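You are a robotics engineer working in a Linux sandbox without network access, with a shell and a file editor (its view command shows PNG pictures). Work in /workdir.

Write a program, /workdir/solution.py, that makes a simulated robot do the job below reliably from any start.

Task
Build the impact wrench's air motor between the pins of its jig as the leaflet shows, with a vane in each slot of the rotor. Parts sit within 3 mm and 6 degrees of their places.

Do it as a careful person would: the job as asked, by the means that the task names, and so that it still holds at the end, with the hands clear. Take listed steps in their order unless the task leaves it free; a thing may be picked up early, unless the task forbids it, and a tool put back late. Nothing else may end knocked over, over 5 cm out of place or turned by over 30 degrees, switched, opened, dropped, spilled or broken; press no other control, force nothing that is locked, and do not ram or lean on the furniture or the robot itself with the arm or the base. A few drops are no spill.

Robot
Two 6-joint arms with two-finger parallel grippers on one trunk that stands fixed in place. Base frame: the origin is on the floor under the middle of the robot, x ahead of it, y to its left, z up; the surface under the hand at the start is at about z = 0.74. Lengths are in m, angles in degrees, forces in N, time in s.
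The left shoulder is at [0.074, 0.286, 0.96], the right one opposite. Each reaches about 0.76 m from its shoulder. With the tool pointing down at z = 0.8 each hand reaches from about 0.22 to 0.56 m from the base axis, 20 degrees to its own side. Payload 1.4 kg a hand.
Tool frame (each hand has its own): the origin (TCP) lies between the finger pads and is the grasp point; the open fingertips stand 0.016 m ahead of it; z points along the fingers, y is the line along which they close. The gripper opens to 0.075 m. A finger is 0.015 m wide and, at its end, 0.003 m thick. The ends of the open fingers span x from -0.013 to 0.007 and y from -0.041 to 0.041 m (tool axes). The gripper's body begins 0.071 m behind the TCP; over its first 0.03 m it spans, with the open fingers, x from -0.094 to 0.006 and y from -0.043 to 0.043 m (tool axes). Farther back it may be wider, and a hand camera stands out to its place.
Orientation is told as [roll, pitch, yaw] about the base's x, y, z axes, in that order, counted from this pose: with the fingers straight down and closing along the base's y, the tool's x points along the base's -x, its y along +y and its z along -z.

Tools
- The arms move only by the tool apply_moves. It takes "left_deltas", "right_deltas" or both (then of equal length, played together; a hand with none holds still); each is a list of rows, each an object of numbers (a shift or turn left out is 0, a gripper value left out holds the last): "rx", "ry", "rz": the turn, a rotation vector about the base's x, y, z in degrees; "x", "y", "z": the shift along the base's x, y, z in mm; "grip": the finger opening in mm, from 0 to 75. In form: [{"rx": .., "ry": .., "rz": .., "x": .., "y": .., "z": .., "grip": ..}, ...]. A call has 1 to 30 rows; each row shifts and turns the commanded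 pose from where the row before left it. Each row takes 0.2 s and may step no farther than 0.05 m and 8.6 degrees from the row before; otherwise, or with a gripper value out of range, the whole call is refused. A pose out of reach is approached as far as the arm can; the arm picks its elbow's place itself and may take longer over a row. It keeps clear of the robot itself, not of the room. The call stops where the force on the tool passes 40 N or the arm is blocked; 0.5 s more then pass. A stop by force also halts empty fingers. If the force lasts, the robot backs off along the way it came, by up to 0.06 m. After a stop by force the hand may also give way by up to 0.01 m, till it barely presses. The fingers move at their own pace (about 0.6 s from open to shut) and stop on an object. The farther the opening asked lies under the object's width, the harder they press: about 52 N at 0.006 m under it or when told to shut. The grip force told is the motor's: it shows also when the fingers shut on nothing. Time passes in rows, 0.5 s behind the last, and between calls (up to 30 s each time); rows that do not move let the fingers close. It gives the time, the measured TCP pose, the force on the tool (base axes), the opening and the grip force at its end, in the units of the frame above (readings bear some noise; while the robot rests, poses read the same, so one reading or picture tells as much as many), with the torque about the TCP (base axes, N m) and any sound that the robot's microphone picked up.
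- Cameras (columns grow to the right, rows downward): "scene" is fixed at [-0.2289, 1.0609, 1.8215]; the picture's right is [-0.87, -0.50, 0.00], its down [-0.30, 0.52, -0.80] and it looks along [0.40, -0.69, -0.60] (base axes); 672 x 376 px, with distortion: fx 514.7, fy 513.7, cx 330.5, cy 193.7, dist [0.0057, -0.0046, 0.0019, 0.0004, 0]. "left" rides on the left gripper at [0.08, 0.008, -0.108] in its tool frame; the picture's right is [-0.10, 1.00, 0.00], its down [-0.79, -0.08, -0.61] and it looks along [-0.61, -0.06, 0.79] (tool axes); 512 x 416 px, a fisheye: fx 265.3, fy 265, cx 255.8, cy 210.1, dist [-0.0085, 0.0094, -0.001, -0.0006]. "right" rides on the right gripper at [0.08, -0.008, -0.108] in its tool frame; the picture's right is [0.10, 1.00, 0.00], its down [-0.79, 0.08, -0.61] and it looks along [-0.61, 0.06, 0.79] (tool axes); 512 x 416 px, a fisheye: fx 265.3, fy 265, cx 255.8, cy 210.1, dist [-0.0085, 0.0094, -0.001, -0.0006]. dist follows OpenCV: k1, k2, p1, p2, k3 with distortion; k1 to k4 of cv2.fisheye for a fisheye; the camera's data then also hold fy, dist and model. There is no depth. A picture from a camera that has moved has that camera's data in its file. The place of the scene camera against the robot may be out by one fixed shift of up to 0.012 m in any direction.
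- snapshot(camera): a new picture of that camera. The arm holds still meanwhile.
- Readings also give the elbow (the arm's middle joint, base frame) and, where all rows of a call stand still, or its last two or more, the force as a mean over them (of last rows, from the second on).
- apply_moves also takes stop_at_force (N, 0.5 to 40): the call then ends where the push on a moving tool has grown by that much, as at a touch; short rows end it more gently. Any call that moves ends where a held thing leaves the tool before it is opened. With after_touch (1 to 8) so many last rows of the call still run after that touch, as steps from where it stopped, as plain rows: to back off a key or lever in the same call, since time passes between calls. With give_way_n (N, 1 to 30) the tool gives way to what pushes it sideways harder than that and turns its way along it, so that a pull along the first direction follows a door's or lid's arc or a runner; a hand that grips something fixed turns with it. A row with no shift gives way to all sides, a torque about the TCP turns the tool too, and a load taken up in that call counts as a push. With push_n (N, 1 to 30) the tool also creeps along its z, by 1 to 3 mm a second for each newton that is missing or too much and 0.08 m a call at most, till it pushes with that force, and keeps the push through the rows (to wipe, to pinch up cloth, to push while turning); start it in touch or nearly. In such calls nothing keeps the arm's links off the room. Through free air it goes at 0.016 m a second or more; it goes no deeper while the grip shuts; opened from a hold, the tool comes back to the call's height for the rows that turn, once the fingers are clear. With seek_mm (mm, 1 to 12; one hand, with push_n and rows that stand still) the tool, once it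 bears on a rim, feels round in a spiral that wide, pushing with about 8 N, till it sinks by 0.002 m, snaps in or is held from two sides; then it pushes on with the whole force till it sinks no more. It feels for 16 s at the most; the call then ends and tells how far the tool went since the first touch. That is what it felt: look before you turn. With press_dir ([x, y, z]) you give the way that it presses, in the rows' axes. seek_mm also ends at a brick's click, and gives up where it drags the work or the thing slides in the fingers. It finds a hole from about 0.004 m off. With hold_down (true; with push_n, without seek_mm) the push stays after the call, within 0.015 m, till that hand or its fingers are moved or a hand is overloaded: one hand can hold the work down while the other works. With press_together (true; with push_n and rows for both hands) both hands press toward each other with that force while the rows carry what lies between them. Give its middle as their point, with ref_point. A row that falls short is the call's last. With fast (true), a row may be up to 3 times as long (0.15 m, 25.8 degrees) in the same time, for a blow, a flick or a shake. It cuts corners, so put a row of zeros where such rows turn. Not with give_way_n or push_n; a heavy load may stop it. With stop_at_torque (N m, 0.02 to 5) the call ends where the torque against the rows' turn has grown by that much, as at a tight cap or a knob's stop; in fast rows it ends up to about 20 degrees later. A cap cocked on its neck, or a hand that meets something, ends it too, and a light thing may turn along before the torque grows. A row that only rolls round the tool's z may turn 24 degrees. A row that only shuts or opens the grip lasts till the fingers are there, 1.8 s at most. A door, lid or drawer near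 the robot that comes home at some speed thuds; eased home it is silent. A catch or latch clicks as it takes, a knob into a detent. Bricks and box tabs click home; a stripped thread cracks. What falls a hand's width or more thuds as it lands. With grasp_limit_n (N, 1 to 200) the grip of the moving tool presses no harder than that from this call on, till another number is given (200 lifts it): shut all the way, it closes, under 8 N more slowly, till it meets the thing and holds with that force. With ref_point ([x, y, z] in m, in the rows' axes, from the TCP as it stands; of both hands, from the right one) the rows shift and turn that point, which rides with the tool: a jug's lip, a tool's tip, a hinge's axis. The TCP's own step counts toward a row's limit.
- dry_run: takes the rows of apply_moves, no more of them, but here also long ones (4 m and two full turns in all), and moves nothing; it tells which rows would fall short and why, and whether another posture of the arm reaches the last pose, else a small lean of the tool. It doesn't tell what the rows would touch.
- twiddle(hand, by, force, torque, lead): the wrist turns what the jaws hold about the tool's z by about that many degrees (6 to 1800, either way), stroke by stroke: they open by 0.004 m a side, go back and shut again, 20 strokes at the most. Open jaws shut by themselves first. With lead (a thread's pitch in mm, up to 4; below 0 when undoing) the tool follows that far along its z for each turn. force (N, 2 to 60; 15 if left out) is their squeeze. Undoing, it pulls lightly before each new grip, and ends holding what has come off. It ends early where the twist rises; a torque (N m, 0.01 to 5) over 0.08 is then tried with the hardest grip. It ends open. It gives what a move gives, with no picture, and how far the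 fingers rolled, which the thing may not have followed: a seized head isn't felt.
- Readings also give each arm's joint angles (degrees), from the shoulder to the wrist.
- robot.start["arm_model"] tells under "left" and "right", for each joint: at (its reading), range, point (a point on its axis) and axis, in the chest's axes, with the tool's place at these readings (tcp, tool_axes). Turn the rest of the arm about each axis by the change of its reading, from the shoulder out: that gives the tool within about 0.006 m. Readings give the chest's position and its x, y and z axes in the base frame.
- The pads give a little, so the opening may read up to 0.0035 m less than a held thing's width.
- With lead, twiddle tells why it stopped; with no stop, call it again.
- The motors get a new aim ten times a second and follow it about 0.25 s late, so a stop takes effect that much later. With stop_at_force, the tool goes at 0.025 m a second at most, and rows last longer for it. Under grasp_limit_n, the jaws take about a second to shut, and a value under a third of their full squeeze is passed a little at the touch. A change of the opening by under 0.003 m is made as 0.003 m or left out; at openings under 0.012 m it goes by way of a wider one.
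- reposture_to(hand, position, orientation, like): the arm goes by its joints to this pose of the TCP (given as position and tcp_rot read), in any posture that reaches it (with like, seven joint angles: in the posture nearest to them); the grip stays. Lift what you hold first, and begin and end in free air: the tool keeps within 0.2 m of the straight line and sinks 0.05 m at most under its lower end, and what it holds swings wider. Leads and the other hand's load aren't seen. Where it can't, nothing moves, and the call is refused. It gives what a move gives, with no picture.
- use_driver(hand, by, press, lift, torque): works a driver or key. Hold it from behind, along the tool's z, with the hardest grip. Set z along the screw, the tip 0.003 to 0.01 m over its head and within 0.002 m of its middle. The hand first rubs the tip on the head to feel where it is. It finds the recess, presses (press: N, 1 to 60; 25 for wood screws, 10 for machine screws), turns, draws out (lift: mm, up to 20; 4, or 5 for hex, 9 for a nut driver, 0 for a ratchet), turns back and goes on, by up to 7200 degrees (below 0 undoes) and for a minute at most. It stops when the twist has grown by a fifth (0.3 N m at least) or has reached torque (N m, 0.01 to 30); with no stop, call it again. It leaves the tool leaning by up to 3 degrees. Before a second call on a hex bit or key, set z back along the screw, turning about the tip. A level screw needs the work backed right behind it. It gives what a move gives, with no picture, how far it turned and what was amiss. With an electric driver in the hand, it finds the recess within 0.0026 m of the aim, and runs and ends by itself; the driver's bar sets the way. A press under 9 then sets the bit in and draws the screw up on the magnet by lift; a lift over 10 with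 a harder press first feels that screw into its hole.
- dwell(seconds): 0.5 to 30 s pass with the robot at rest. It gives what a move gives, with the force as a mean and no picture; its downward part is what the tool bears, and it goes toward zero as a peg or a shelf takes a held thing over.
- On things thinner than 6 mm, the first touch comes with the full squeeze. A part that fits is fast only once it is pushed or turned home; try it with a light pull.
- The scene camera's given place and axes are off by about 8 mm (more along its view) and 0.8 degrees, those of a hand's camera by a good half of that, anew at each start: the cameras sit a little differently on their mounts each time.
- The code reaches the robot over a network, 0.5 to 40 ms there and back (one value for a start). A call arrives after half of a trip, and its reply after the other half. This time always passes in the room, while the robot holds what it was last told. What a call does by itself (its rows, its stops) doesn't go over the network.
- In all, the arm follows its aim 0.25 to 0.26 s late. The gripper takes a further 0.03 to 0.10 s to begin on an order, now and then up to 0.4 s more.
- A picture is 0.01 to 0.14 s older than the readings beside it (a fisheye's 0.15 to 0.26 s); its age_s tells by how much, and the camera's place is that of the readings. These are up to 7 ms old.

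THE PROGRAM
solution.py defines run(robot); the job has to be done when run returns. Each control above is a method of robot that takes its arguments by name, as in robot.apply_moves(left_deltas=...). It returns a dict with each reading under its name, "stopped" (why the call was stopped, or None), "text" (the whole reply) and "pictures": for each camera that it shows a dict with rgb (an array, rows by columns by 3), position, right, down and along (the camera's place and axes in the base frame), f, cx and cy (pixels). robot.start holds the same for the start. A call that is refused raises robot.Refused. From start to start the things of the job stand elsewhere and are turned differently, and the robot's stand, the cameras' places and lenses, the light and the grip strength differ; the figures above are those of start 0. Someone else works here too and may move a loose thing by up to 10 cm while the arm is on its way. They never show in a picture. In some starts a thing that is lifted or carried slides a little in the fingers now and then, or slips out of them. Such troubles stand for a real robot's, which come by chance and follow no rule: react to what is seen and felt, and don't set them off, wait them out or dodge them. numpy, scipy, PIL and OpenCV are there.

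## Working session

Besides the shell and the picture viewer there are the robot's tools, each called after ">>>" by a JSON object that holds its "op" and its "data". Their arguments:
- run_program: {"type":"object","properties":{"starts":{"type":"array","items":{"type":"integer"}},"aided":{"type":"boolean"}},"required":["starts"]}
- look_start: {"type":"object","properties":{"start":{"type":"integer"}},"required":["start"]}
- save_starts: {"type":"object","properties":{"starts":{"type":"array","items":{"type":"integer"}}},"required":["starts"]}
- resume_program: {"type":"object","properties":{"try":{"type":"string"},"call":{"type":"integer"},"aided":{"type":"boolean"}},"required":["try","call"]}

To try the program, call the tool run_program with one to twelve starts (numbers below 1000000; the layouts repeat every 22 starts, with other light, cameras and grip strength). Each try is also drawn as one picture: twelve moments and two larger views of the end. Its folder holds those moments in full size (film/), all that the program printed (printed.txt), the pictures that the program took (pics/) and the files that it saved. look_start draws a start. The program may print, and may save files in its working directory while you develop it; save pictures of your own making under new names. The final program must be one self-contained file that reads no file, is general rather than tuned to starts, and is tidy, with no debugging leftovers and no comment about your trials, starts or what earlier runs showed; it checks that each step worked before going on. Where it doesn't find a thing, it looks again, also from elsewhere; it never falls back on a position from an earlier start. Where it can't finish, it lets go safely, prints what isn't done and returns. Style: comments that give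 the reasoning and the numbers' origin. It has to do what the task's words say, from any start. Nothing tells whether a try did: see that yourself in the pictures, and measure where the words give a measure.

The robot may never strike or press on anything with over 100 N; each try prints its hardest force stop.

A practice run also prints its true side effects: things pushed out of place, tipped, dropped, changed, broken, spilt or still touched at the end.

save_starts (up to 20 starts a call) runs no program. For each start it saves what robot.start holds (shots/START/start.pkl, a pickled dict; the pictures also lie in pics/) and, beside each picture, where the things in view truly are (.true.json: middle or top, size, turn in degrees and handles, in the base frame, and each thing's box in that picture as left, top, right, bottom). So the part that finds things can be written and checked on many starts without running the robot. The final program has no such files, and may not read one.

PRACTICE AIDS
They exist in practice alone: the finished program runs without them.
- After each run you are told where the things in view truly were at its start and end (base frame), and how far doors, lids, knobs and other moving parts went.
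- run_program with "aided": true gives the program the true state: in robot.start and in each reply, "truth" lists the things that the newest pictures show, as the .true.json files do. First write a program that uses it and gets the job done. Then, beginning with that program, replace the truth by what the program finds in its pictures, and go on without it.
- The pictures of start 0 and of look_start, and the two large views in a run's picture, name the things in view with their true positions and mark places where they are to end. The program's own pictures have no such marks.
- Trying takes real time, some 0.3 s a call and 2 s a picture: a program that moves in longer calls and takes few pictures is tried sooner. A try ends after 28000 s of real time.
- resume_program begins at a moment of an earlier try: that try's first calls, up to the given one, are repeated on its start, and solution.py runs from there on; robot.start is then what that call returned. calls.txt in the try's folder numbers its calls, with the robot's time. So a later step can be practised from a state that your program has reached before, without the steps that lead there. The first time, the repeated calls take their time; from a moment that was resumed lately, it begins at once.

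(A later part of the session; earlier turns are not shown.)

```bash
cd /workdir && cat src/30_view.py src/40_chain.py
```

```text
# ---------------------------------------------------------------- pictures

class View:
    """One picture of a hand camera (a fisheye), and the camera's pose."""

    def __init__(self, picture):
        self.rgb = np.asarray(picture["rgb"]).astype(np.float32)
        # The square root evens out the contrast of edges in dark and in bright places.
        self.tone = cv2.GaussianBlur(16 * np.sqrt(self.rgb + 8), (0, 0), 0.7)
        self.slopes = [cv2.Sobel(self.tone, -1, *d, scale=0.125) for d in ((1, 0), (0, 1))]
        self.focal = np.array([picture["f"], picture.get("fy", picture["f"])], float)
        self.middle = np.array([picture["cx"], picture["cy"]], float)
        self.lens = np.r_[np.asarray(picture["dist"], float)[3::-1], 1.0]
        axes = np.column_stack([picture["right"], picture["down"], picture["along"]])
        self.told = Pose(1000 * np.asarray(picture["position"]), Rotation.from_matrix(axes).as_matrix())
        self.pose, self.tool, self.hand, self.anchored = self.told, None, [], False

    def place(self, tool, mount, carried):
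        """Sets where the tool was; `carried` lists the (shape, pose) of what rode on it."""
        self.tool, self.pose = tool, tool @ mount
        self.hand = [(shape, tool @ pose) for shape, pose in carried]

    @cached_property
    def colours(self):
        """Logarithms of red to green, of blue to green, and of green, each counted from the green table's.
        That takes out the light and the camera's cast."""
        red, green, blue = np.log(cv2.GaussianBlur(self.rgb, (0, 0), 0.8) + 6).transpose(2, 0, 1)
        colours = np.stack([red - green, blue - green, green], -1)
        lit = colours[green > np.median(green)]
        greenness = -np.maximum(lit[:, 0], lit[:, 1])
        return colours - np.median(lit[greenness > np.percentile(greenness, 80)], axis=0)

    def pixels(self, points):
        q = (points - self.pose.p) @ self.pose.R
        r = np.maximum(np.hypot(q[..., 0], q[..., 1]), 1e-9)
        angle = np.arctan2(r, q[..., 2])
        return q[..., :2] * (angle * np.polyval(self.lens, angle ** 2) / r)[..., None] * self.focal + self.middle

    def rays(self, pixels):
        q = (np.asarray(pixels, float) - self.middle) / self.focal
        r = np.maximum(np.linalg.norm(q, axis=-1), 1e-9)
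        angle = r
        for _ in range(4):
            angle = r / np.polyval(self.lens, angle ** 2)
        return np.concatenate([q * (np.sin(angle) / r)[..., None], np.cos(angle)[..., None]], -1) @ self.pose.R.T

    def shows(self, pixels, margin=4):
        """Inside the frame, and inside the lens's image circle (275 px across its radius)."""
        height, width = self.rgb.shape[:2]
        return ((pixels > margin).all(-1) & (pixels < np.array([width, height]) - 1 - margin).all(-1)
                & (np.linalg.norm(pixels - self.middle, axis=-1) < 272 - margin))

    def sample(self, image, pixels):
        flat = pixels.reshape(len(pixels), -1, 2).astype(np.float32)
        values = cv2.remap(image, flat, None, cv2.INTER_CUBIC, borderMode=cv2.BORDER_REPLICATE)
        return values.reshape(pixels.shape[:-1] + image.shape[2:])

    def trace(self, edges):
        """Where edges lie in the picture, and the unit vector from each toward its left side."""
        at = self.pixels(edges[:, :3])
        along = unit(self.pixels(edges[:, :3] + 0.1 * edges[:, 3:6]) - at)
        return at, along[:, ::-1] * [1, -1]

    def per_mm(self, points, directions):
        """How many pixels each point moves along its direction in the picture for 1 mm along x, y and z."""
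        at = self.pixels(points)
        return np.column_stack([((self.pixels(points + 0.1 * e) - at) * directions).sum(1) for e in (EX, EY, EZ)]) / 0.1

    def find_edges(self, at, across, kinds, reach):
        """How far across (px) the nearest clear edge lies from each place, and its contrast."""
        offsets = np.arange(-reach - 1.5, reach + 1.6, 0.5)
        grid = at[:, None] + offsets[None, :, None] * across[:, None]
        along = (across[:, ::-1] * [-1, 1])[:, None]
        profile = sum(self.sample(self.tone, grid + s * along) for s in (-1, 0, 1)) / 3
        slope = contrast(profile[:, 2:] - profile[:, :-2], kinds)
        before, here, after = slope[:, :-2], slope[:, 1:-1], slope[:, 2:]
        offsets = offsets[2:-2]
        merit = np.where((here >= before) & (here > after), here / (here + 10), 0)
        merit = merit * np.exp(-0.5 * (offsets / (0.7 * reach + 0.3)) ** 2)
        best = (np.arange(len(at)), merit.argmax(1))
        bend = np.maximum(2 * here[best] - before[best] - after[best], 1e-6)
        fine = np.clip((after[best] - before[best]) / (2 * bend), -0.5, 0.5)
        return offsets[best[1]] + 0.5 * fine, np.where(merit[best] > 0, here[best], 0)


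def pixels_for(view, point, length):
    """About how many pixels a length spans at this point."""
    return int(np.clip(view.focal[0] * length / np.linalg.norm(point - view.pose.p), 5, 32))


def contrast(change, kinds):
    """How much of a change of colour (edges first, colours last) is of each edge's kind."""
    shape = (-1,) + (1,) * (change.ndim - 2)
    signed = (change * KINDS[kinds.astype(int)].reshape(shape + (3,))).sum(-1)
    return np.where(kinds.reshape(shape) == ANY, np.linalg.norm(change, axis=-1), np.maximum(signed, 0))


def hidden(points, eye, things, grow):
    """Which points one of the (shape, pose) things hides from `eye`."""
    out = np.zeros(len(points), bool)
    for shape, pose in things:
        back = pose.inv()
        local, local_eye = back @ points, back @ eye
        for solid in shape.solids:
            out |= solid.hides(local, local_eye, grow)
    return out


def visible_edges(view, shape, pose, others=()):
    """The edges of a shape (in its own frame) that the camera should see."""
    edges = shape.edges(pose.inv() @ view.pose.p)
    points = pose @ edges[:, :3]
    keep = view.shows(view.pixels(points)) & ~hidden(points, view.pose.p, [(shape, pose)], -0.3)
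    # Other things are taken a little larger, so that their outlines are not mistaken for this one's.
    keep &= ~hidden(points, view.pose.p, view.hand + list(others), 0.8)
    return edges[keep]


def edge_equations(view, edges, origin, reach):
    """For edges placed in the room: how far (px) the picture wants each moved, how the six
    numbers of a move about `origin` do that, and how clear each edge is (0 to 1)."""
    at, across = view.trace(edges)
    offset, strength = view.find_edges(at, across, edges[:, 6], reach)
    slope = view.per_mm(edges[:, :3], across)
    rows = np.c_[slope, np.radians(np.cross(edges[:, :3] - origin, slope))]
    return offset, rows, strength ** 2 / (strength ** 2 + 3.0 ** 2)


def covariance(spread):
    """Of a pose, from six deviations along the room's axes (or a covariance already)."""
    return np.diag(np.square(spread, dtype=float)) if np.ndim(spread) == 1 else spread


def along(shift, by):
    """The covariance of a pose that may be off by this move."""
    return np.outer(np.r_[shift, by], np.r_[shift, by])


class Fit:
    """A pose found in a picture. `score` is the share of the expected edges that were there,
    `count` how many were expected, `information` the inverse covariance that they give."""

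    def __init__(self, pose, score=0.0, count=0, information=np.zeros((6, 6))):
        self.pose, self.score, self.count, self.information = pose, score, count, information


def fit(views, shape, pose, spread, others=(), reaches=(4, 3, 2, 1.5, 1.2), expected=None):
    """Moves a shape till its edges lie on those of a view, or of a list of views.

    `spread` tells how far it may lie from `expected`.
    """
    expected = expected or pose
    prior = np.linalg.inv(covariance(spread))
    for reach in reaches:
        sights = [(view, placed(visible_edges(view, shape, pose, others), pose)) for view in np.atleast_1d(views)]
        equations = [edge_equations(view, edges, pose.p, reach) for view, edges in sights if len(edges) >= 8]
        if not equations:
            return Fit(pose)
        offset, rows, clear = (np.concatenate(parts) for parts in zip(*equations))
        pull, step = prior @ expected.minus(pose), np.zeros(6)
        for scale in (0.6, 0.4, 0.3, 0.3):
            weight = clear / (1 + ((offset - rows @ step) / (scale * reach)) ** 2) ** 2
            # Neighbouring samples err together, so each counts as if good to 1 px only.
            information = rows.T @ (rows * weight[:, None])
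            step = np.linalg.solve(information + prior, rows.T @ (weight * offset) + pull)
        pose = pose.moved(step[:3], step[3:])
    score = np.mean(clear * np.exp(-0.5 * ((offset - rows @ step) / 0.6) ** 2))
    return Fit(pose, score, len(rows), information)


def slide_to_edges(view, shape, pose, spread, others, radius, keep):
    """The best few poses among those that differ from `pose` by a shift in the picture of up to `radius` px, with their merits."""
    edges = placed(visible_edges(view, shape, pose, others), pose)
    if len(edges) < 8:
        return []
    edges = edges[::max(1, len(edges) // 150)]
    at, across = view.trace(edges)
    gx, gy = view.slopes
    steps = np.arange(-radius, radius + 1)
    u = np.clip(np.round(at[:, 0, None, None]).astype(int) + steps[None, None, :], 0, gx.shape[1] - 1)
    v = np.clip(np.round(at[:, 1, None, None]).astype(int) + steps[None, :, None], 0, gx.shape[0] - 1)
    nx, ny = (across[:, k, None, None, None].astype(np.float32) for k in (0, 1))
    su, sv = gx[v, u], gy[v, u]
    with_it, against = contrast(su * nx + sv * ny, edges[:, 6]), np.linalg.norm(su * ny - sv * nx, axis=3)
    merit = (np.maximum(with_it - against, 0) / (with_it + 4)).mean(0)
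    peaks = np.argwhere(merit == cv2.dilate(merit, np.ones((5, 5))))
    peaks = peaks[np.argsort(-merit[tuple(peaks.T)])[:keep]]
    middle = edges[:, :3].mean(0)
    rays = view.rays(view.pixels(middle) + steps[peaks[:, ::-1]])
    # Along each ray, the place that the spread makes likeliest.
    weighted = np.linalg.solve(covariance(spread)[:3, :3], rays.T).T
    distances = weighted @ (middle - view.pose.p) / (weighted * rays).sum(1)
    return [Fit(pose.moved(view.pose.p + distance * ray - middle), merit[tuple(peak)]) for distance, ray, peak in zip(distances, rays, peaks)]


def best(fits):
    return max(fits, key=lambda found: found.score, default=Fit(Pose()))


def ranked(fits, count):
    return sorted(fits, key=lambda found: -found.score)[:count]


def search(view, shape, poses, spread, others=(), radius=12, keep=2):
    """The best fit that starts within `radius` px of one of these poses."""
    starts = [start for pose in poses for start in slide_to_edges(view, shape, pose, spread, others, radius, keep)]
    rough = [fit(view, shape, start.pose, spread, others, (4, 2.5, 1.5)) for start in ranked(starts, 6)]
    return best(fit(view, shape, found.pose, spread, others, (2.5, 1.5, 1.2, 1.2)) for found in ranked(rough, 3))


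def spin_to_marks(view, shape, pose, others, within=180.0, keep=2):
    """The best few of the poses that differ from `pose` by a turn about the shape's axis."""
    within = min(within, shape.SYMMETRY / 2)
    poses = [pose @ upright((0, 0, 0), angle) for angle in np.arange(-within, within, 3.0)]
    marks = [placed(shape.marks(turned.inv() @ view.pose.p), turned) for turned in poses]
    edges, owner = np.vstack(marks), np.repeat(np.arange(len(poses)), [len(some) for some in marks])
    seen = view.shows(view.pixels(edges[:, :3])) & ~hidden(edges[:, :3], view.pose.p, view.hand + list(others), 0.8)
    seen &= np.concatenate([~hidden(some[:, :3], view.pose.p, [(shape, turned)], -0.3) for some, turned in zip(marks, poses)])
    if not seen.any():
        return [pose]
    offset, strength = view.find_edges(*view.trace(edges[seen]), edges[seen, 6], 2)
    there = strength / (strength + 6) * np.exp(-0.5 * (offset / 1.2) ** 2)
    merit = np.bincount(owner[seen], there, len(poses)) / (np.bincount(owner[seen], minlength=len(poses)) + 10)
    peaks = np.flatnonzero((merit >= np.roll(merit, 1)) & (merit >= np.roll(merit, -1)))
    return [poses[k] for k in peaks[np.argsort(-merit[peaks])[:keep]]]


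def locate(view, shape, poses, spread, others=(), radius=12, within=180.0):
    """Like `search`; a round thing may also be turned about its axis by up to `within`."""
    if not shape.SYMMETRY:
        return search(view, shape, poses, spread, others, radius)
    rough = search(view, Only(shape, shape.outline), poses, spread, others, radius)
    if rough.score < 0.3:
        return rough
    spread = covariance(spread) + along(np.zeros(3), 5 * rough.pose.R[:, 2])
    return best(fit(view, shape, pose, spread, others, (2.5, 2, 1.5, 1.2, 1.2))
                for pose in spin_to_marks(view, shape, rough.pose, others, within))


def measure_mount(picture, told):
    """Where a hand's camera truly sits in the tool frame, from the outlines of the open fingers.

    It is off by some millimetres and tenths of a degree. The fingers are tried at several distances,
    since their two edges are easily mixed up.
    """
    view, hand = View(picture), Hand(OPEN)
    view.pose, hand.solids = told, []
    spread = [4, 4, 4, 0.45, 0.45, 0.45]
    starts = [start for depth in (-10, -5, 0, 5, 10)
              for start in slide_to_edges(view, hand, Pose(depth * told.R[:, 2]), spread, (), 30, 1)]
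    found = best(fit(view, hand, start.pose, spread, (), (6, 4, 3, 2, 1.5, 1.2), Pose()) for start in starts)
    return Fit(found.pose.inv() @ told, found.score)


class Plan:
    """What some views show of the level plane at one height, as a map with 2 mm cells.

    `test` picks out colours; `marked` tells for each cell what share of the views that see it show
    such a colour. A view doesn't see a cell if its line of sight meets something that is known.
    """
    CELL = 2.0

    def __init__(self, views, corner, size, height, known, test):
        x, y = np.meshgrid(*(np.arange(low, low + length, self.CELL) for low, length in zip(corner, size)), indexing="ij")
        self.points = np.stack([x, y, height + 0 * x], -1)
        seeing, marking = np.zeros(x.shape), np.zeros(x.shape)
        for view in views:
            eye, pixels = view.pose.p, view.pixels(self.points)
            feet = eye + (self.points[::2, ::2] - eye) * eye[2] / max(eye[2] - height, 1)
            covered = hidden(feet.reshape(-1, 3), eye, view.hand + known, 2.5).reshape(feet.shape[:2])
            seen = view.shows(pixels) & ~covered.repeat(2, 0).repeat(2, 1)[:len(x), :x.shape[1]]
            seeing += seen
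            marking += seen & test(*np.moveaxis(view.sample(view.colours, pixels), -1, 0))
        self.seen, self.marked = seeing > 0, marking / np.maximum(seeing, 1)

    def at(self, cells, points):
        index = np.round((points[..., :2] - self.points[0, 0, :2]) / self.CELL).astype(int)
        return cells[tuple(np.moveaxis(np.clip(index, 0, np.array(cells.shape) - 1), -1, 0))]

    def share(self, kernel):
        """How much of what is seen of a kernel around each cell is marked; mostly unseen counts as little."""
        weights = (kernel / kernel.sum()).astype(np.float32)
        total = lambda cells: cv2.filter2D(cells.astype(np.float32), -1, weights, borderType=cv2.BORDER_CONSTANT)
        return total(self.marked) / np.maximum(total(self.seen), 0.45)

    def spots(self, shape, yaws, count):
        """Poses on the table at which a shape's footprint is marked and a band around it is not, the clearest first."""
        reach = self.CELL * (np.linalg.norm(shape.points[:, :2], axis=1).max() // self.CELL + 8)
        steps = np.arange(-reach, reach + 1, self.CELL)
        around = np.stack(np.meshgrid(steps, steps, [2.0], indexing="ij"), -1)[:, :, 0]
        gaps = [shape.gap(upright((0, 0, 0), -yaw) @ around) for yaw in yaws]
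        merits = np.array([self.share(gap < 0) - 1.3 * self.share((gap > 2) & (gap < 14)) for gap in gaps])
        merit = cv2.GaussianBlur(merits.max(0), (0, 0), 1.5)
        peaks = np.argwhere((merit == cv2.dilate(merit, np.ones((21, 21)))) & (merit > 0.08))
        return [upright(self.points[i, j] * [1, 1, 0], yaws[merits[:, i, j].argmax()])
                for i, j in peaks[np.argsort(-merit[tuple(peaks.T)])[:count]]]

# ---------------------------------------------------------------- an arm's joints

def angle_about(axis, a, b):
    """The angle from a to b about an axis that is square to both."""
    return np.degrees(np.arctan2((np.cross(a, b) * axis).sum(-1), (a * b).sum(-1)))


class Chain:
    """The arm as the robot tells it: a waist, three parallel joints (shoulder, elbow, wrist),
    a sideways joint, and the tool's roll, whose axes meet."""
    # Close to a straight elbow (14 degrees) the tool lies centimetres from where it is read.
    LEAST_ELBOW = 30.0

    def __init__(self, model, chest):
        used = [0, 1, 3, 4, 5, 6]  # the model lists a seventh joint that these arms lack
        mirrored = np.sign(model["axis"][0][2])  # the left arm counts three of its joints the other way
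        signs = np.array([mirrored, 1, 1, 1, mirrored, mirrored])[:, None]
        self.at = np.array(model["at"])[used] * signs[:, 0]
        self.low, self.high = np.sort(np.array(model["range"])[used] * signs).T
        self.low[2] = self.LEAST_ELBOW
        self.points = chest @ (1000 * np.array(model["point"])[used])
        self.axes = unit(np.array(model["axis"])[used] * signs) @ chest.R.T
        self.tool = chest @ Pose(1000 * np.array(model["tcp"]), Rotation.from_matrix(np.transpose(model["tool_axes"])).as_matrix())
        waist, shoulder, elbow, wrist, sideways, roll = self.points
        centre = roll + (sideways - roll) @ self.axes[5] * self.axes[5]
        self.centre = self.tool.inv() @ centre
        self.shoulder = np.linalg.norm((shoulder - waist)[:2]), shoulder[2]
        self.links = np.linalg.norm([elbow - shoulder, wrist - elbow, centre - wrist], axis=1)
        self.zero = self.at - self._angles(self.tool.p, self.tool.R)

    def forward(self, joints):
        """The tool's pose, and a point on each joint's axis with its direction."""
        pose, points, axes = Pose(), [], []
        for point, axis, R in zip(self.points, self.axes, turn(self.axes * (joints - self.at)[:, None])):
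            points.append(pose @ point)
            axes.append(pose.R @ axis)
            pose = pose @ Pose(point - R @ point, R)
        return pose @ self.tool, np.array(points), np.array(axes)

    def _angles(self, p, R):
        upper, fore, drop = self.links
        centre = p + R @ self.centre - self.points[0] * [1, 1, 0]
        outward = unit(centre * [1, 1, 0])
        across = np.cross(EZ, outward)
        sideways = unit(np.cross(across, R[..., 2]))
        down = np.cross(sideways, across)
        span = centre - drop * down - outward * self.shoulder[0] - EZ * self.shoulder[1]
        length = np.linalg.norm(span, axis=-1)
        bend = np.arccos(np.clip((length ** 2 - upper ** 2 - fore ** 2) / (2 * upper * fore), -1, 1))
        shoulder = angle_about(across, EZ, span) - np.degrees(np.arctan2(fore * np.sin(bend), upper + fore * np.cos(bend)))
        wrist = angle_about(across, -EZ, down) - shoulder - np.degrees(bend)
        return np.stack([angle_about(EZ, EX, outward), shoulder, np.degrees(bend), wrist,
                         angle_about(sideways, down, R[..., 2]), angle_about(R[..., 2], sideways, R[..., 0])], -1)

    def inverse(self, p, R):
        """The joint angles for one tool pose or for many; a pose too far away gets a straight elbow."""
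        middle = (self.low + self.high) / 2
        return middle + wrap(self.zero + self._angles(p, R) - middle)

    def room(self, joints):
        """How many degrees are left to the nearest end of a joint's range."""
        return np.minimum(joints - self.low, self.high - joints).min(-1)
```

```bash
cd /workdir && cat src/50_arm.py src/60_find.py
```

```text
# ---------------------------------------------------------------- moving an arm
# The room's frame is the jig's: the origin lies on the table under its middle, x points away from its label.

class Trouble(Exception):
    """A step did not work out; whoever started it looks again and tries anew."""


FINGERS_DOWN = np.diag([-1.0, 1.0, -1.0])
TABLE = 740.0  # height in the base frame
OPEN = 75.0
OVER_ALL = 100.0  # loads travel this high: the pins and the rotor's shaft end 86 mm above the table


def attitude(yaw, lean):
    """The tool with its fingers closing level. They lean by `lean` from straight down toward the heading `yaw`."""
    angles = np.stack(np.broadcast_arrays(-np.asarray(lean, float), yaw), -1)
    return Rotation.from_euler("yz", angles, degrees=True).as_matrix() @ FINGERS_DOWN


class Calibration:
    """Tells where the tools truly are from where they are read, and learns that from sightings of the jig.

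    Offsets of the joints and a sag under gravity explain the readings' error to about 1 mm and 0.25 degrees;
    the rest is play. They are kept in a Kalman filter, with the place of the robot's base.
    """
    BASE = [25, 25, 4, 0.3, 0.3, 3]
    ARM = [1.5, 1.5, 1.5, 3, 2.5, 1] + [0.7] * 3 + [1, 1, 1, 0.25, 0.25, 0.25]  # offsets, sag, the hand on its flange
    PLAY = np.diag([1.3, 1.3, 1.3, 0.25, 0.25, 0.25]) ** 2

    def __init__(self):
        self.base = Pose(-EZ * TABLE)
        self.covariance = np.diag(self.BASE + 2 * self.ARM) ** 2
        self.values = np.zeros(len(self.covariance))

    def error(self, arm, reading, values):
        """The error as two factors: the true pose is first @ reading @ second."""
        offsets, sag, flange = np.split(values[6:].reshape(2, -1)[int(arm.side == "right")], [6, 9])
        joints = arm.chain.inverse(reading.p, reading.R)
        tool, points, axes = arm.chain.forward(joints)
        levers = (np.cross(tool @ [-20, 0, -90] - points[1:4], -EZ) * axes[1:4]).sum(1) / [300, 300, 100]
        bent = arm.chain.forward(joints + offsets + np.r_[0, sag * levers, 0, 0])[0]
        return self.base.moved(values[:3], values[3:6]) @ bent @ tool.inv(), Pose(flange[:3], turn(flange[3:]))

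    def true(self, arm, reading, values=None):
        first, second = self.error(arm, reading, self.values if values is None else values)
        return first @ reading @ second

    def reading_for(self, arm, pose):
        reading = self.base.inv() @ pose
        for _ in range(3):
            first, second = self.error(arm, reading, self.values)
            reading = first.inv() @ pose @ second.inv()
        return reading

    def slopes(self, arm, reading):
        """How the jig would seem to move with each of the values."""
        back = self.true(arm, reading).inv()
        return np.column_stack([(self.true(arm, reading, self.values + 0.01 * step) @ back).minus(Pose()) / 0.01
                                for step in np.eye(len(self.values))])

    def learn(self, arm, reading, jig):
        slopes = self.slopes(arm, reading)
        miss = jig.pose.minus(Pose())
        spread = slopes @ self.covariance @ slopes.T + self.PLAY + np.linalg.inv(jig.information + 1e-3 * np.eye(6))
        # A sighting far from all that was seen before tells more about the moment than about the arm.
        spread *= max(1.0, miss @ np.linalg.solve(spread, miss) / 20)
        gain = self.covariance @ slopes.T @ np.linalg.inv(spread)
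        self.values = self.values - gain @ miss
        self.covariance = self.covariance - gain @ slopes @ self.covariance


class Arm:
    def __init__(self, robot, side, calibration):
        self.robot, self.side, self.calibration = robot, side, calibration
        self.outward = 1 if side == "left" else -1
        start = robot.start
        self.chain = Chain(start["arm_model"][side], Pose(1000 * np.array(start["chest position"]), np.transpose(start["chest axes"])))
        self.take_readings(start)
        self.aim = self.reading  # what the arm was last told, in the terms of its readings
        self.slack = np.zeros(6)  # how far the last picture showed the tool from where that should put it
        self.told_mount = self.mount = self.reading.inv() @ View(start["pictures"][side]).told
        self.held = None
        self.correction = Pose()  # from the calibration's pose of the tool to the one last seen
        self.travelled = True

    def take_readings(self, reply):
        rotation = Rotation.from_euler("xyz", reply[self.side + "_tcp_rot"], degrees=True).as_matrix() @ FINGERS_DOWN
        self.reading = Pose(1000 * np.array(reply[self.side + "_position"]), rotation)
        self.opening = 1000 * reply[self.side + "_grip_width"]
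        self.force = np.array(reply[self.side + "_contact_force"])

    @property
    def goal(self):
        """Where the tool should be, going by what it was told."""
        return self.calibration.true(self, self.aim).moved(self.slack[:3], self.slack[3:])

    def joints(self, p, R):
        """The joint angles for tool poses in the room, good to the few degrees that the readings err."""
        back = self.calibration.base.inv()
        return self.chain.inverse(back @ p, back.R @ R)

    def play(self, rows):
        for first in range(0, len(rows), 30):
            reply = self.robot.apply_moves(**{self.side + "_deltas": rows[first:first + 30]})
            self.take_readings(reply)
            # After a stop, or a row that fell short, the robot goes on from where the tool is.
            if reply["stopped"] or np.linalg.norm(self.reading.p - self.aim.p) > 25 and first + 30 >= len(rows):
                self.aim = self.reading
                raise Trouble(f"the {self.side} arm was stopped ({reply['stopped'] or 'it fell short'})")

    def follow(self, aims, pace, turning=6.0):
        """Goes through these aims by rows of at most `pace` mm and `turning` degrees."""
        rows = []
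        for aim in aims:
            step = aim.minus(self.aim)
            for left in range(int(max(np.linalg.norm(step[:3]) / pace, np.linalg.norm(step[3:]) / turning)) + 1, 0, -1):
                row = (aim.minus(self.aim) / left).round(1)  # the robot takes rows in tenths
                rows.append(dict(zip(("x", "y", "z", "rx", "ry", "rz"), row.tolist())))
                self.aim = self.aim.moved(row[:3], row[3:])
        self.play(rows)

    def aim_for(self, pose):
        return self.calibration.reading_for(self, pose.moved(-self.slack[:3], -self.slack[3:]))

    def move(self, *poses, pace=10.0, turning=6.0):
        """A short way through poses in the room."""
        self.follow([self.aim_for(pose) for pose in poses], pace, turning)

    def come_down(self, pose):
        """Friction and backlash leave each joint up to 0.3 degrees behind, which swallows a small step.
        So a fine move goes by way of a pose above, from which each joint arrives from the same side each time."""
        aim = self.aim_for(pose)
        joints = self.chain.inverse(aim.p + EZ * 10, aim.R)
        swung = self.chain.forward(joints + [0.6, 0, 0, 0, 1.6, -1.5])[0]  # these three cancel at the TCP
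        self.follow([swung, aim], pace=4)

    def fingers(self, opening):
        self.play([{"grip": float(np.clip(opening, 0, OPEN))}])

    def lowest(self, pose):
        """The height of the lowest point of the hand and its load."""
        points = Hand(self.opening).points
        if self.held:
            points = np.vstack([points, self.held.grip @ self.held.shape.points])
        return (pose @ points)[:, 2].min()

    def within_reach(self, aim):
        """An aim in free air, drawn toward the arm's waist as far as the joints need."""
        inward = unit((self.chain.points[0] - aim.p) * [1, 1, 0])
        shifts = np.outer(np.arange(0, 150, 3.0), inward)
        fits = self.chain.room(self.chain.inverse(aim.p + shifts, np.tile(aim.R, (len(shifts), 1, 1)))) > 0.5
        return aim.moved(shifts[fits.argmax()])

    def travel(self, pose):
        """Up, across over everything on the table, and down to a pose."""
        start = self.goal
        self.slack, self.correction, self.travelled = np.zeros(6), Pose(), True
        high = lambda at: at.moved(EZ * max(0.0, OVER_ALL - self.lowest(at)))
        first, last = (self.within_reach(self.aim_for(high(at))) for at in (start, pose))
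        ends = [self.chain.inverse(aim.p, aim.R) for aim in (first, last)]
        count = int(max(np.linalg.norm(last.p - first.p) / 28, np.abs(ends[1] - ends[0]).max() / 6)) + 1
        across = []
        for share in np.arange(count + 1) / count:
            # Turning as the joints would keeps them within their ranges.
            aim = Pose(first.p + share * (last.p - first.p), self.chain.forward(ends[0] + share * (ends[1] - ends[0]))[0].R)
            across.append(self.within_reach(self.aim_for(high(self.calibration.true(self, aim)))))
        self.follow(across + [self.aim_for(pose)], pace=30, turning=8)

    def park(self):
        """Out of the other arm's way, beside its own shoulder."""
        pose = self.calibration.base @ Pose([260, 400 * self.outward, TABLE + 250], attitude(20 * self.outward, 0))
        if np.linalg.norm(pose.p - self.goal.p) > 60:
            self.travel(pose)

# ---------------------------------------------------------------- finding the things
# The colours' bounds (see View.colours) lie between the green table's and the things', in any light.

# Shares of a shape's edges that must be there. True fits reach 0.55 to 0.85, false ones hardly 0.4.
SEEN, CLEARLY = 0.42, 0.56
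WORK_AREA = (-320, -340), (460, 760)  # corner and size: all that the arms reach around the jig


def not_table(red, blue, light):
    return (red > 0.1) | (blue > 0.12) | (light < -0.7)


def wood(red, blue, light):
    return (red > 0.2) & (blue < -0.06)


def jig_blue(red, blue, light):
    return blue - 0.5 * red > 0.15


def colour_at(view, points):
    return np.median(view.sample(view.colours, view.pixels(points)), axis=0)


def trusted(found, count):
    """A fit of fewer edges than this may be chance."""
    return found if found.count >= count else Fit(found.pose)


def find_jig(view):
    """Before the jig is known, the room's frame is the robot's."""
    spots = Plan([view], (280, -250), (440, 560), 6, [], jig_blue).spots(Jig(), range(-40, 41, 10), 3)
    return best(trusted(search(view, Jig(), [spot.moved(by=EZ * yaw) for yaw in (-7, 0, 7)], [20, 20, 12, 3, 3, 20]), 150)
                for spot in spots)


def likely_spots(views, shape, known):
    """Where on the table a blob has about this shape's size and is not yet accounted for."""
    if isinstance(shape, Leaflet):
        return [Pose(EX * 120)]
    if isinstance(shape, Rack):
        return Plan(views, *WORK_AREA, shape.HEIGHT, known, wood).spots(shape, range(0, 180, 6), 5)
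    if isinstance(shape, Ring):
        return Plan(views, *WORK_AREA, 0.9 * shape.HEIGHT, known, not_table).spots(shape, [0], 5)
    # The rotor mirrors the table, so its blob may be faint; it is likeliest in its rack or near it.
    hole = next(pose @ Pose(np.r_[Rack.HOLE, Rack.HEIGHT]) for other, pose in known if isinstance(other, Rack))
    spots = Plan(views, *WORK_AREA, 24, known, not_table).spots(shape, [0], 10)
    return [hole] + sorted(spots, key=lambda spot: np.linalg.norm(spot.p - hole.p))[:4]


def find_leaflet(view, shape, spot, known):
    poses = [spot.moved(EX * x, EZ * yaw) for x in (-45, -15, 15, 45) for yaw in (-6, 0, 6)]
    found = trusted(search(view, shape, poses, [15, 0.1, 0.1, 0.1, 0.1, 4], known, keep=1), 60)
    return Fit(upright(found.pose.p * EX, found.pose.yaw), found.score, found.count)


def right_shade(view, shape, pose):
    """The two end plates are of one size, but the black one is darker than the table and the bronze one is not."""
    if not isinstance(shape, (BlackPlate, BronzePlate)):
        return True
    return (colour_at(view, pose @ arc(20, shape.HEIGHT)[:, :3])[2] < -0.12) == isinstance(shape, BlackPlate)


def find_ring(view, shape, spot, known):
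    found = locate(view, shape, [spot], [15, 15, 3, 1, 1, 30], known, pixels_for(view, spot.p, 16))
    return trusted(found, 130) if right_shade(view, shape, found.pose) else Fit(found.pose)


def find_rack(view, shape, spot, known):
    poses = [spot.moved(by=EZ * yaw) for yaw in (-5, 0, 5)]
    found = trusted(search(view, shape, poses, [15, 15, 3, 1, 1, 8], known, pixels_for(view, spot.p, 20)), 100)
    quarters = [rectangle(*sorted((10 * a, 46 * a)), *sorted((15 * b, 76 * b)), shape.HEIGHT) for a in (-1, 1) for b in (-1, 1)]
    if not all(wood(*colour_at(view, found.pose @ quarter[:, :3])) for quarter in quarters):
        return Fit(found.pose)
    # Both ends have the same outline; the vanes, redder than the wood, tell them apart.
    redness = lambda pose: sum(colour_at(view, pose @ line((x, y, 22), (x, y, 42))[:, :3])[0] for x, y, _ in shape.SLOTS)
    return Fit(max((found.pose @ upright((0, 0, 0), yaw) for yaw in (0, 180)), key=redness), found.score, found.count)


def find_standing_rotor(view, shape, spot, known):
    """In the rack's hole, or on its stub."""
    pose = upright(np.r_[spot.p[:2], max(spot.p[2], shape.STUB)])
    return trusted(locate(view, shape, [pose], [12, 12, 3, 1.5, 1.5, 30], known, pixels_for(view, spot.p, 22)), 150)


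def grain(views, middle, count):
    """The few directions, level or sloping, along which most edges near a point run in all these views."""
    steps = np.arange(-18, 19, 1.5)
    points = middle + np.stack(np.meshgrid(steps, steps, [0, 10]), -1).reshape(-1, 3)
    ways, slopes = np.meshgrid(np.arange(-88, 92, 4), np.arange(-40, 41, 5), indexing="ij")
    directions = (attitude(ways.ravel(), slopes.ravel()) @ -EX).reshape(ways.shape + (3,))
    votes = 0
    for view in views:
        change = np.column_stack([view.sample(slope, view.pixels(points)).mean(1) for slope in view.slopes])
        weight = np.minimum(np.linalg.norm(change, axis=1), 15)
        # Seen from the camera, a direction along its line of sight would fit every edge.
        seen = unit(directions - (directions @ unit(middle - view.pose.p))[..., None] * unit(middle - view.pose.p))
        votes = votes + np.log(np.exp(-0.5 * (seen @ unit(view.per_mm(points, change)).T / 0.07) ** 2) @ weight + 1)
    peaks = np.argwhere(votes == cv2.dilate(votes, np.ones((7, 7))))
    return directions[tuple(peaks[np.argsort(-votes[tuple(peaks.T)])[:count]].T)]


def find_fallen_rotor(views, shape, spot, known):
    """Lying or leaning. Its slots give its axis; it takes views from two sides to tell its ends apart."""
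    middle, spread = spot.p + EZ * shape.RADIUS, [15, 15, 5, 6, 6, 6]
    poses = [Pose(middle, turn_onto(EZ, end * axis)) @ upright(-EZ * shape.HEIGHT / 2, spin)
             for axis in grain(views, middle, 2) for end in (1, -1) for spin in (0, 15, 30, 45)]
    starts = [start for view in views for pose in poses
              for start in slide_to_edges(view, shape, pose, spread, known, pixels_for(view, middle, 24), 1)]
    fits = [fit(views, shape, start.pose, spread, known, (5, 4, 3, 2.5)) for start in ranked(starts, 24)]
    flipped = Pose(EZ * shape.HEIGHT, turn(EX * 180))

    def judged(pose):
        """The views agree to about 1 mm only, so each gets a fit of its own."""
        pose = fit(views, shape, pose, spread, known, (3, 2.5, 2)).pose
        scores = [[fit(view, part, pose, [1] * 6, known, (2, 1.2)).score for part in (shape, Only(shape, shape.ends))] for view in views]
        return Fit(pose, np.mean(scores))

    return best(judged(pose) for found in ranked(fits, 3) for pose in (found.pose, found.pose @ flipped))


FINDERS = {Leaflet: find_leaflet, BlackPlate: find_ring, BronzePlate: find_ring, Cylinder: find_ring,
           Rack: find_rack, Rotor: find_standing_rotor}
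```

```bash
cd /workdir && cat src/70_bench.py
```

```text
# ---------------------------------------------------------------- what the robot knows of the bench

class Thing:
    """`pose` is where it was last seen, in the room. While a hand holds it, `grip` is its pose in the tool frame;
    while it sits in the jig or the rack, that is its `holder`, and `seat` is its place there."""

    def __init__(self, shape):
        self.shape, self.pose, self.grip, self.holder, self.seat = shape, None, None, None, None


def play_in_grip(thing):
    """The covariance of a held thing's pose in the tool frame. The pads centre it and square it;
    it may slide along them, swing about the line between them, and a round thing may roll."""
    if isinstance(thing.shape, Vane):  # seen edge on, only its sliding lengthwise can be told
        return covariance([0.1, 0.4, 0.1, 0.5, 0.1, 0.3]) + along(3 * thing.grip.R[:, 2], np.zeros(3))
    return covariance([3, 0.4, 3, 0.5, 4, 0.5]) + along(np.zeros(3), 4 * thing.grip.R[:, 2])


class Bench:
    # Where each arm looks over the table from: the distance from its waist, the heading toward
    # the robot's middle, the height and the lean. The leaflet stays clear of the hand at that height.
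    LOOKOUTS = [(320, 10, 240, 0), (440, 8, 230, 10), (450, 33, 220, 10), (370, 38, 230, 3)]

    def __init__(self, robot):
        self.robot, self.calibration = robot, Calibration()
        self.arms = [Arm(robot, side, self.calibration) for side in ("left", "right")]
        self.jig, self.leaflet, self.rack = Thing(Jig()), Thing(Leaflet()), Thing(Rack())
        self.black, self.cylinder, self.bronze = Thing(BlackPlate()), Thing(Cylinder()), Thing(BronzePlate())
        self.rotor, self.vanes = Thing(Rotor()), [Thing(Vane()) for _ in Rack.SLOTS]
        self.things = [self.jig, self.leaflet, self.rack, self.bronze, self.black, self.cylinder, self.rotor] + self.vanes
        self.built = []  # the things that are in their places in the jig
        self.overview, self.table = [], None

    def known(self, *but):
        """The (shape, pose) of the things that stand at known places."""
        return [(thing.shape, thing.pose) for thing in self.things if thing.pose and not thing.grip and thing not in but]

    def travel(self, arm, pose):
        for other in self.arms:
            if other is not arm:
                other.park()
        arm.travel(pose)

    def picture(self, arm):
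        arm.take_readings(self.robot.dwell(seconds=0.5))  # a picture is up to 0.26 s old
        return self.robot.snapshot(camera=arm.side)["pictures"][arm.side]

    def look(self, arm):
        """Takes a picture. That shows how a held thing sits in the hand and, if the jig is in it, where the tool truly is."""
        view = View(self.picture(arm))
        carried = [(Hand(arm.opening), Pose())]
        if arm.held:
            view.place(Pose(), arm.mount, carried)
            self.measure_grip(view, arm.held)
            carried.append((arm.held.shape, arm.held.grip))
        expected = self.calibration.true(arm, arm.reading)
        view.place(arm.correction @ expected, arm.mount, carried)
        self.sight_jig(view, arm, arm.reading, carried, 8 if arm.travelled else 4)
        arm.correction = view.tool @ expected.inv()
        arm.slack = view.tool.minus(self.calibration.true(arm, arm.aim))
        arm.travelled = False
        return view

    def sight_jig(self, view, arm, reading, carried, error):
        """Corrects a view's pose, which may be off by `error` mm, by the jig in it."""
        spread = [error, error, error, error / 5, error / 5, error / 5]
        found = search(view, self.jig.shape, [Pose()], spread, self.known(self.jig), pixels_for(view, np.zeros(3), 1.5 * error))
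        view.anchored = found.score > SEEN and found.count > 100
        if view.anchored:
            if arm.travelled:
                self.calibration.learn(arm, reading, found)
            view.place(found.pose.inv() @ view.tool, arm.mount, carried)

    def measure_grip(self, view, thing):
        spread = play_in_grip(thing)
        found = fit(view, thing.shape, thing.grip, spread)
        if found.score < CLEARLY and thing.shape.SYMMETRY:
            swung = [Pose(R=turn(EY * angle)) @ thing.grip for angle in range(-30, 31, 10)]
            found = best([found, locate(view, thing.shape, swung, spread, (), 24, within=15)])
        if found.score < SEEN:
            raise Trouble(f"the {thing.shape.NAME} is not to be seen in the hand")
        thing.grip = found.pose

    def see(self, view, thing, error=5.0):
        """Finds a thing anew within about `error` mm of its last place; tells whether it was there."""
        if thing is self.jig:
            return view.anchored
        if thing.holder is self.rack:  # a vane alone is too small and too like its neighbours
            thing = self.rack
        shape, pose, racked = thing.shape, thing.pose, [vane for vane in self.vanes if vane.holder is thing]
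        spread = [error, error, error / 2] + ([1, 1, 4] if pose.tilt < 10 else [4, 4, 6])
        if thing.holder is self.jig:
            pose, spread, error = upright(thing.seat, pose.yaw), [1, 1, 0.4, 0.2, 0.2, 4], 3
        elif thing is self.rack:
            shape = Rack([vane.seat for vane in racked])
        found = locate(view, shape, [pose], spread, self.known(thing, *racked), pixels_for(view, pose.p, 1.5 * error), within=15)
        if found.score < SEEN or found.count < 30:
            return False
        thing.pose = found.pose
        for vane in racked:
            vane.pose = found.pose @ Pose(vane.seat)
        return True

    def survey(self):
        """Looks over the table with both hands, and learns the arms' errors from the jig in these pictures."""
        shots = []
        for arm in self.arms:
            for distance, inward, height, lean in self.LOOKOUTS:
                yaw = -inward * arm.outward
                place = arm.chain.points[0] * [1, 1, 0] + distance * level(yaw) + EZ * (TABLE + height)
                self.travel(arm, self.calibration.base @ Pose(place, attitude(yaw, lean)))
                shots.append((arm, self.picture(arm), arm.reading))
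            if arm.mount is arm.told_mount:
                found = best(measure_mount(picture, arm.told_mount) for _, picture, _ in shots[-2:])
                if found.score < CLEARLY:
                    raise Trouble(f"the {arm.side} camera doesn't show its fingers")
                arm.mount = found.pose
        carried = [(Hand(OPEN), Pose())]
        views = [(View(picture), arm, reading) for arm, picture, reading in shots]
        place = lambda view, arm, reading: view.place(self.calibration.true(arm, reading), arm.mount, carried)
        if not self.jig.pose:
            for shot in views:
                place(*shot)
            found = best(find_jig(view) for view, _, _ in views[1:3] + views[5:7])
            if found.score < SEEN:
                raise Trouble("the jig is not to be found")
            self.calibration.base = upright(found.pose.p * [1, 1, 0], found.pose.yaw).inv() @ self.calibration.base
            self.jig.pose = Pose()
        for shot in sorted(views, key=lambda shot: np.linalg.norm(self.calibration.true(*shot[1:]).p)):
            place(*shot)
            self.sight_jig(*shot, carried, 25)
        for shot in views:
            place(*shot)
        self.overview = [view for view, _, _ in views]
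        self.table = Plan(self.overview, *WORK_AREA, 10, [], not_table)
        for thing in self.things[1:]:
            if thing not in self.built:
                thing.pose = None
        for thing in (self.leaflet, self.rack, self.bronze, self.black, self.cylinder, self.rotor):
            if thing not in self.built and not self.find(thing):
                raise Trouble(f"the {thing.shape.NAME} is not to be found")

    def find(self, thing):
        """Looks for a thing in the overview and, where that leaves a doubt, from close up."""
        finder, known = FINDERS[type(thing.shape)], self.known(thing)
        spots, found = likely_spots(self.overview, thing.shape, known), Fit(Pose())
        for spot in spots:
            middle = spot.p + EZ * 15
            clear = [view for view in self.overview
                     if view.shows(view.pixels(middle), 20) and not hidden(middle[None], view.pose.p, view.hand, 5)[0]]
            clear.sort(key=lambda view: np.linalg.norm(view.pose.p - middle))
            found = best([found] + [finder(view, thing.shape, spot, known) for view in clear[:3]])
            if found.score > CLEARLY:
                break
        if found.score < CLEARLY and thing is not self.leaflet:
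            for spot in spots[thing is self.rotor:]:
                views = [self.inspect(spot.p)]
                found = best([found, finder(views[0], thing.shape, spot, known)])
                if found.score < CLEARLY and thing is self.rotor:
                    for _ in range(2):
                        views.append(self.inspect(spot.p, views))
                    found = best([found, find_fallen_rotor(views, thing.shape, spot, known)])
                if found.score > CLEARLY or found.score > SEEN and len(views) > 1:
                    break
        if found.score < SEEN:
            return False
        thing.pose = found.pose
        if thing is self.rack:
            for vane, slot in zip(self.vanes, Rack.SLOTS):
                if vane not in self.built:
                    vane.holder, vane.seat = thing, slot
                    vane.pose = thing.pose @ Pose(vane.seat)
        return True

    def inspect(self, point, before=()):
        """A view of a place on the table from as near as is safe, and from another side than those before."""
        yaws, leans = (grid.ravel() for grid in np.meshgrid(np.arange(-100, 101, 10), np.arange(0, 51, 10)))
        R = attitude(yaws, leans)
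        p = np.tile(point * [1, 1, 0] + EZ * (OVER_ALL + 18), (len(R), 1))
        apart = np.min([np.abs(wrap(yaws - heading(point - view.pose.p))) for view in before] + [60 + 0 * yaws], axis=0)
        merits = np.array([self.ease(arm, p, R, [OPEN], [0], self.known()) for arm in self.arms])
        merits += 0.7 * apart - 0.2 * leans - 0.1 * np.abs(yaws)
        if merits.max() == -np.inf:
            raise Trouble("a place on the table is out of reach")
        side, choice = np.unravel_index(merits.argmax(), merits.shape)
        self.travel(self.arms[side], Pose(p[choice], R[choice]))
        return self.look(self.arms[side])

    def ease(self, arm, p, R, openings, lifts, obstacles):
        """How well each of many tool poses suits: -inf if a joint or something around forbids it.
        The joints must also allow the poses that lie higher by `lifts`."""
        room = np.min([arm.chain.room(arm.joints(p + EZ * lift, R)) for lift in lifts], axis=0)
        ease = np.full(len(p), -np.inf)
        usable = np.flatnonzero(room > 3)
        if not len(usable):
            return ease
        p, R, gap = p[usable], R[usable], np.inf
        near = lambda points: points[np.linalg.norm(points[:, None] - p[None, ::7], axis=2).min(1) < 200]
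        around = near(np.vstack([pose @ shape.points for shape, pose in obstacles]))
        for opening in openings:
            hand = Hand(opening, whole=True)
            points = hand.points @ R.transpose(0, 2, 1) + p[:, None]
            gap = np.minimum(gap, 3 * points[..., 2].min(1))  # the table is flat and well known
            gap = np.minimum(gap, hand.gap((around - p[:, None]) @ R).min(1, initial=np.inf))
            for shape, pose in obstacles:
                gap = np.minimum(gap, shape.gap(pose.inv() @ points).min(1) - (3 if isinstance(shape, Leaflet) else 0))
        # Other things on the bench are not modelled: the hand's bulk should keep above them.
        bulk = points[:, hand.points[:, 2] < -30]
        risk = (self.table.at(self.table.marked, bulk) * np.clip(55 - bulk[..., 2], 0, 20)).max(1)
        merit = np.minimum(room[usable], 15) + 3 * np.minimum(gap, 5) - 0.5 * risk
        ease[usable] = np.where(gap > 1, merit, -np.inf)
        return ease
```

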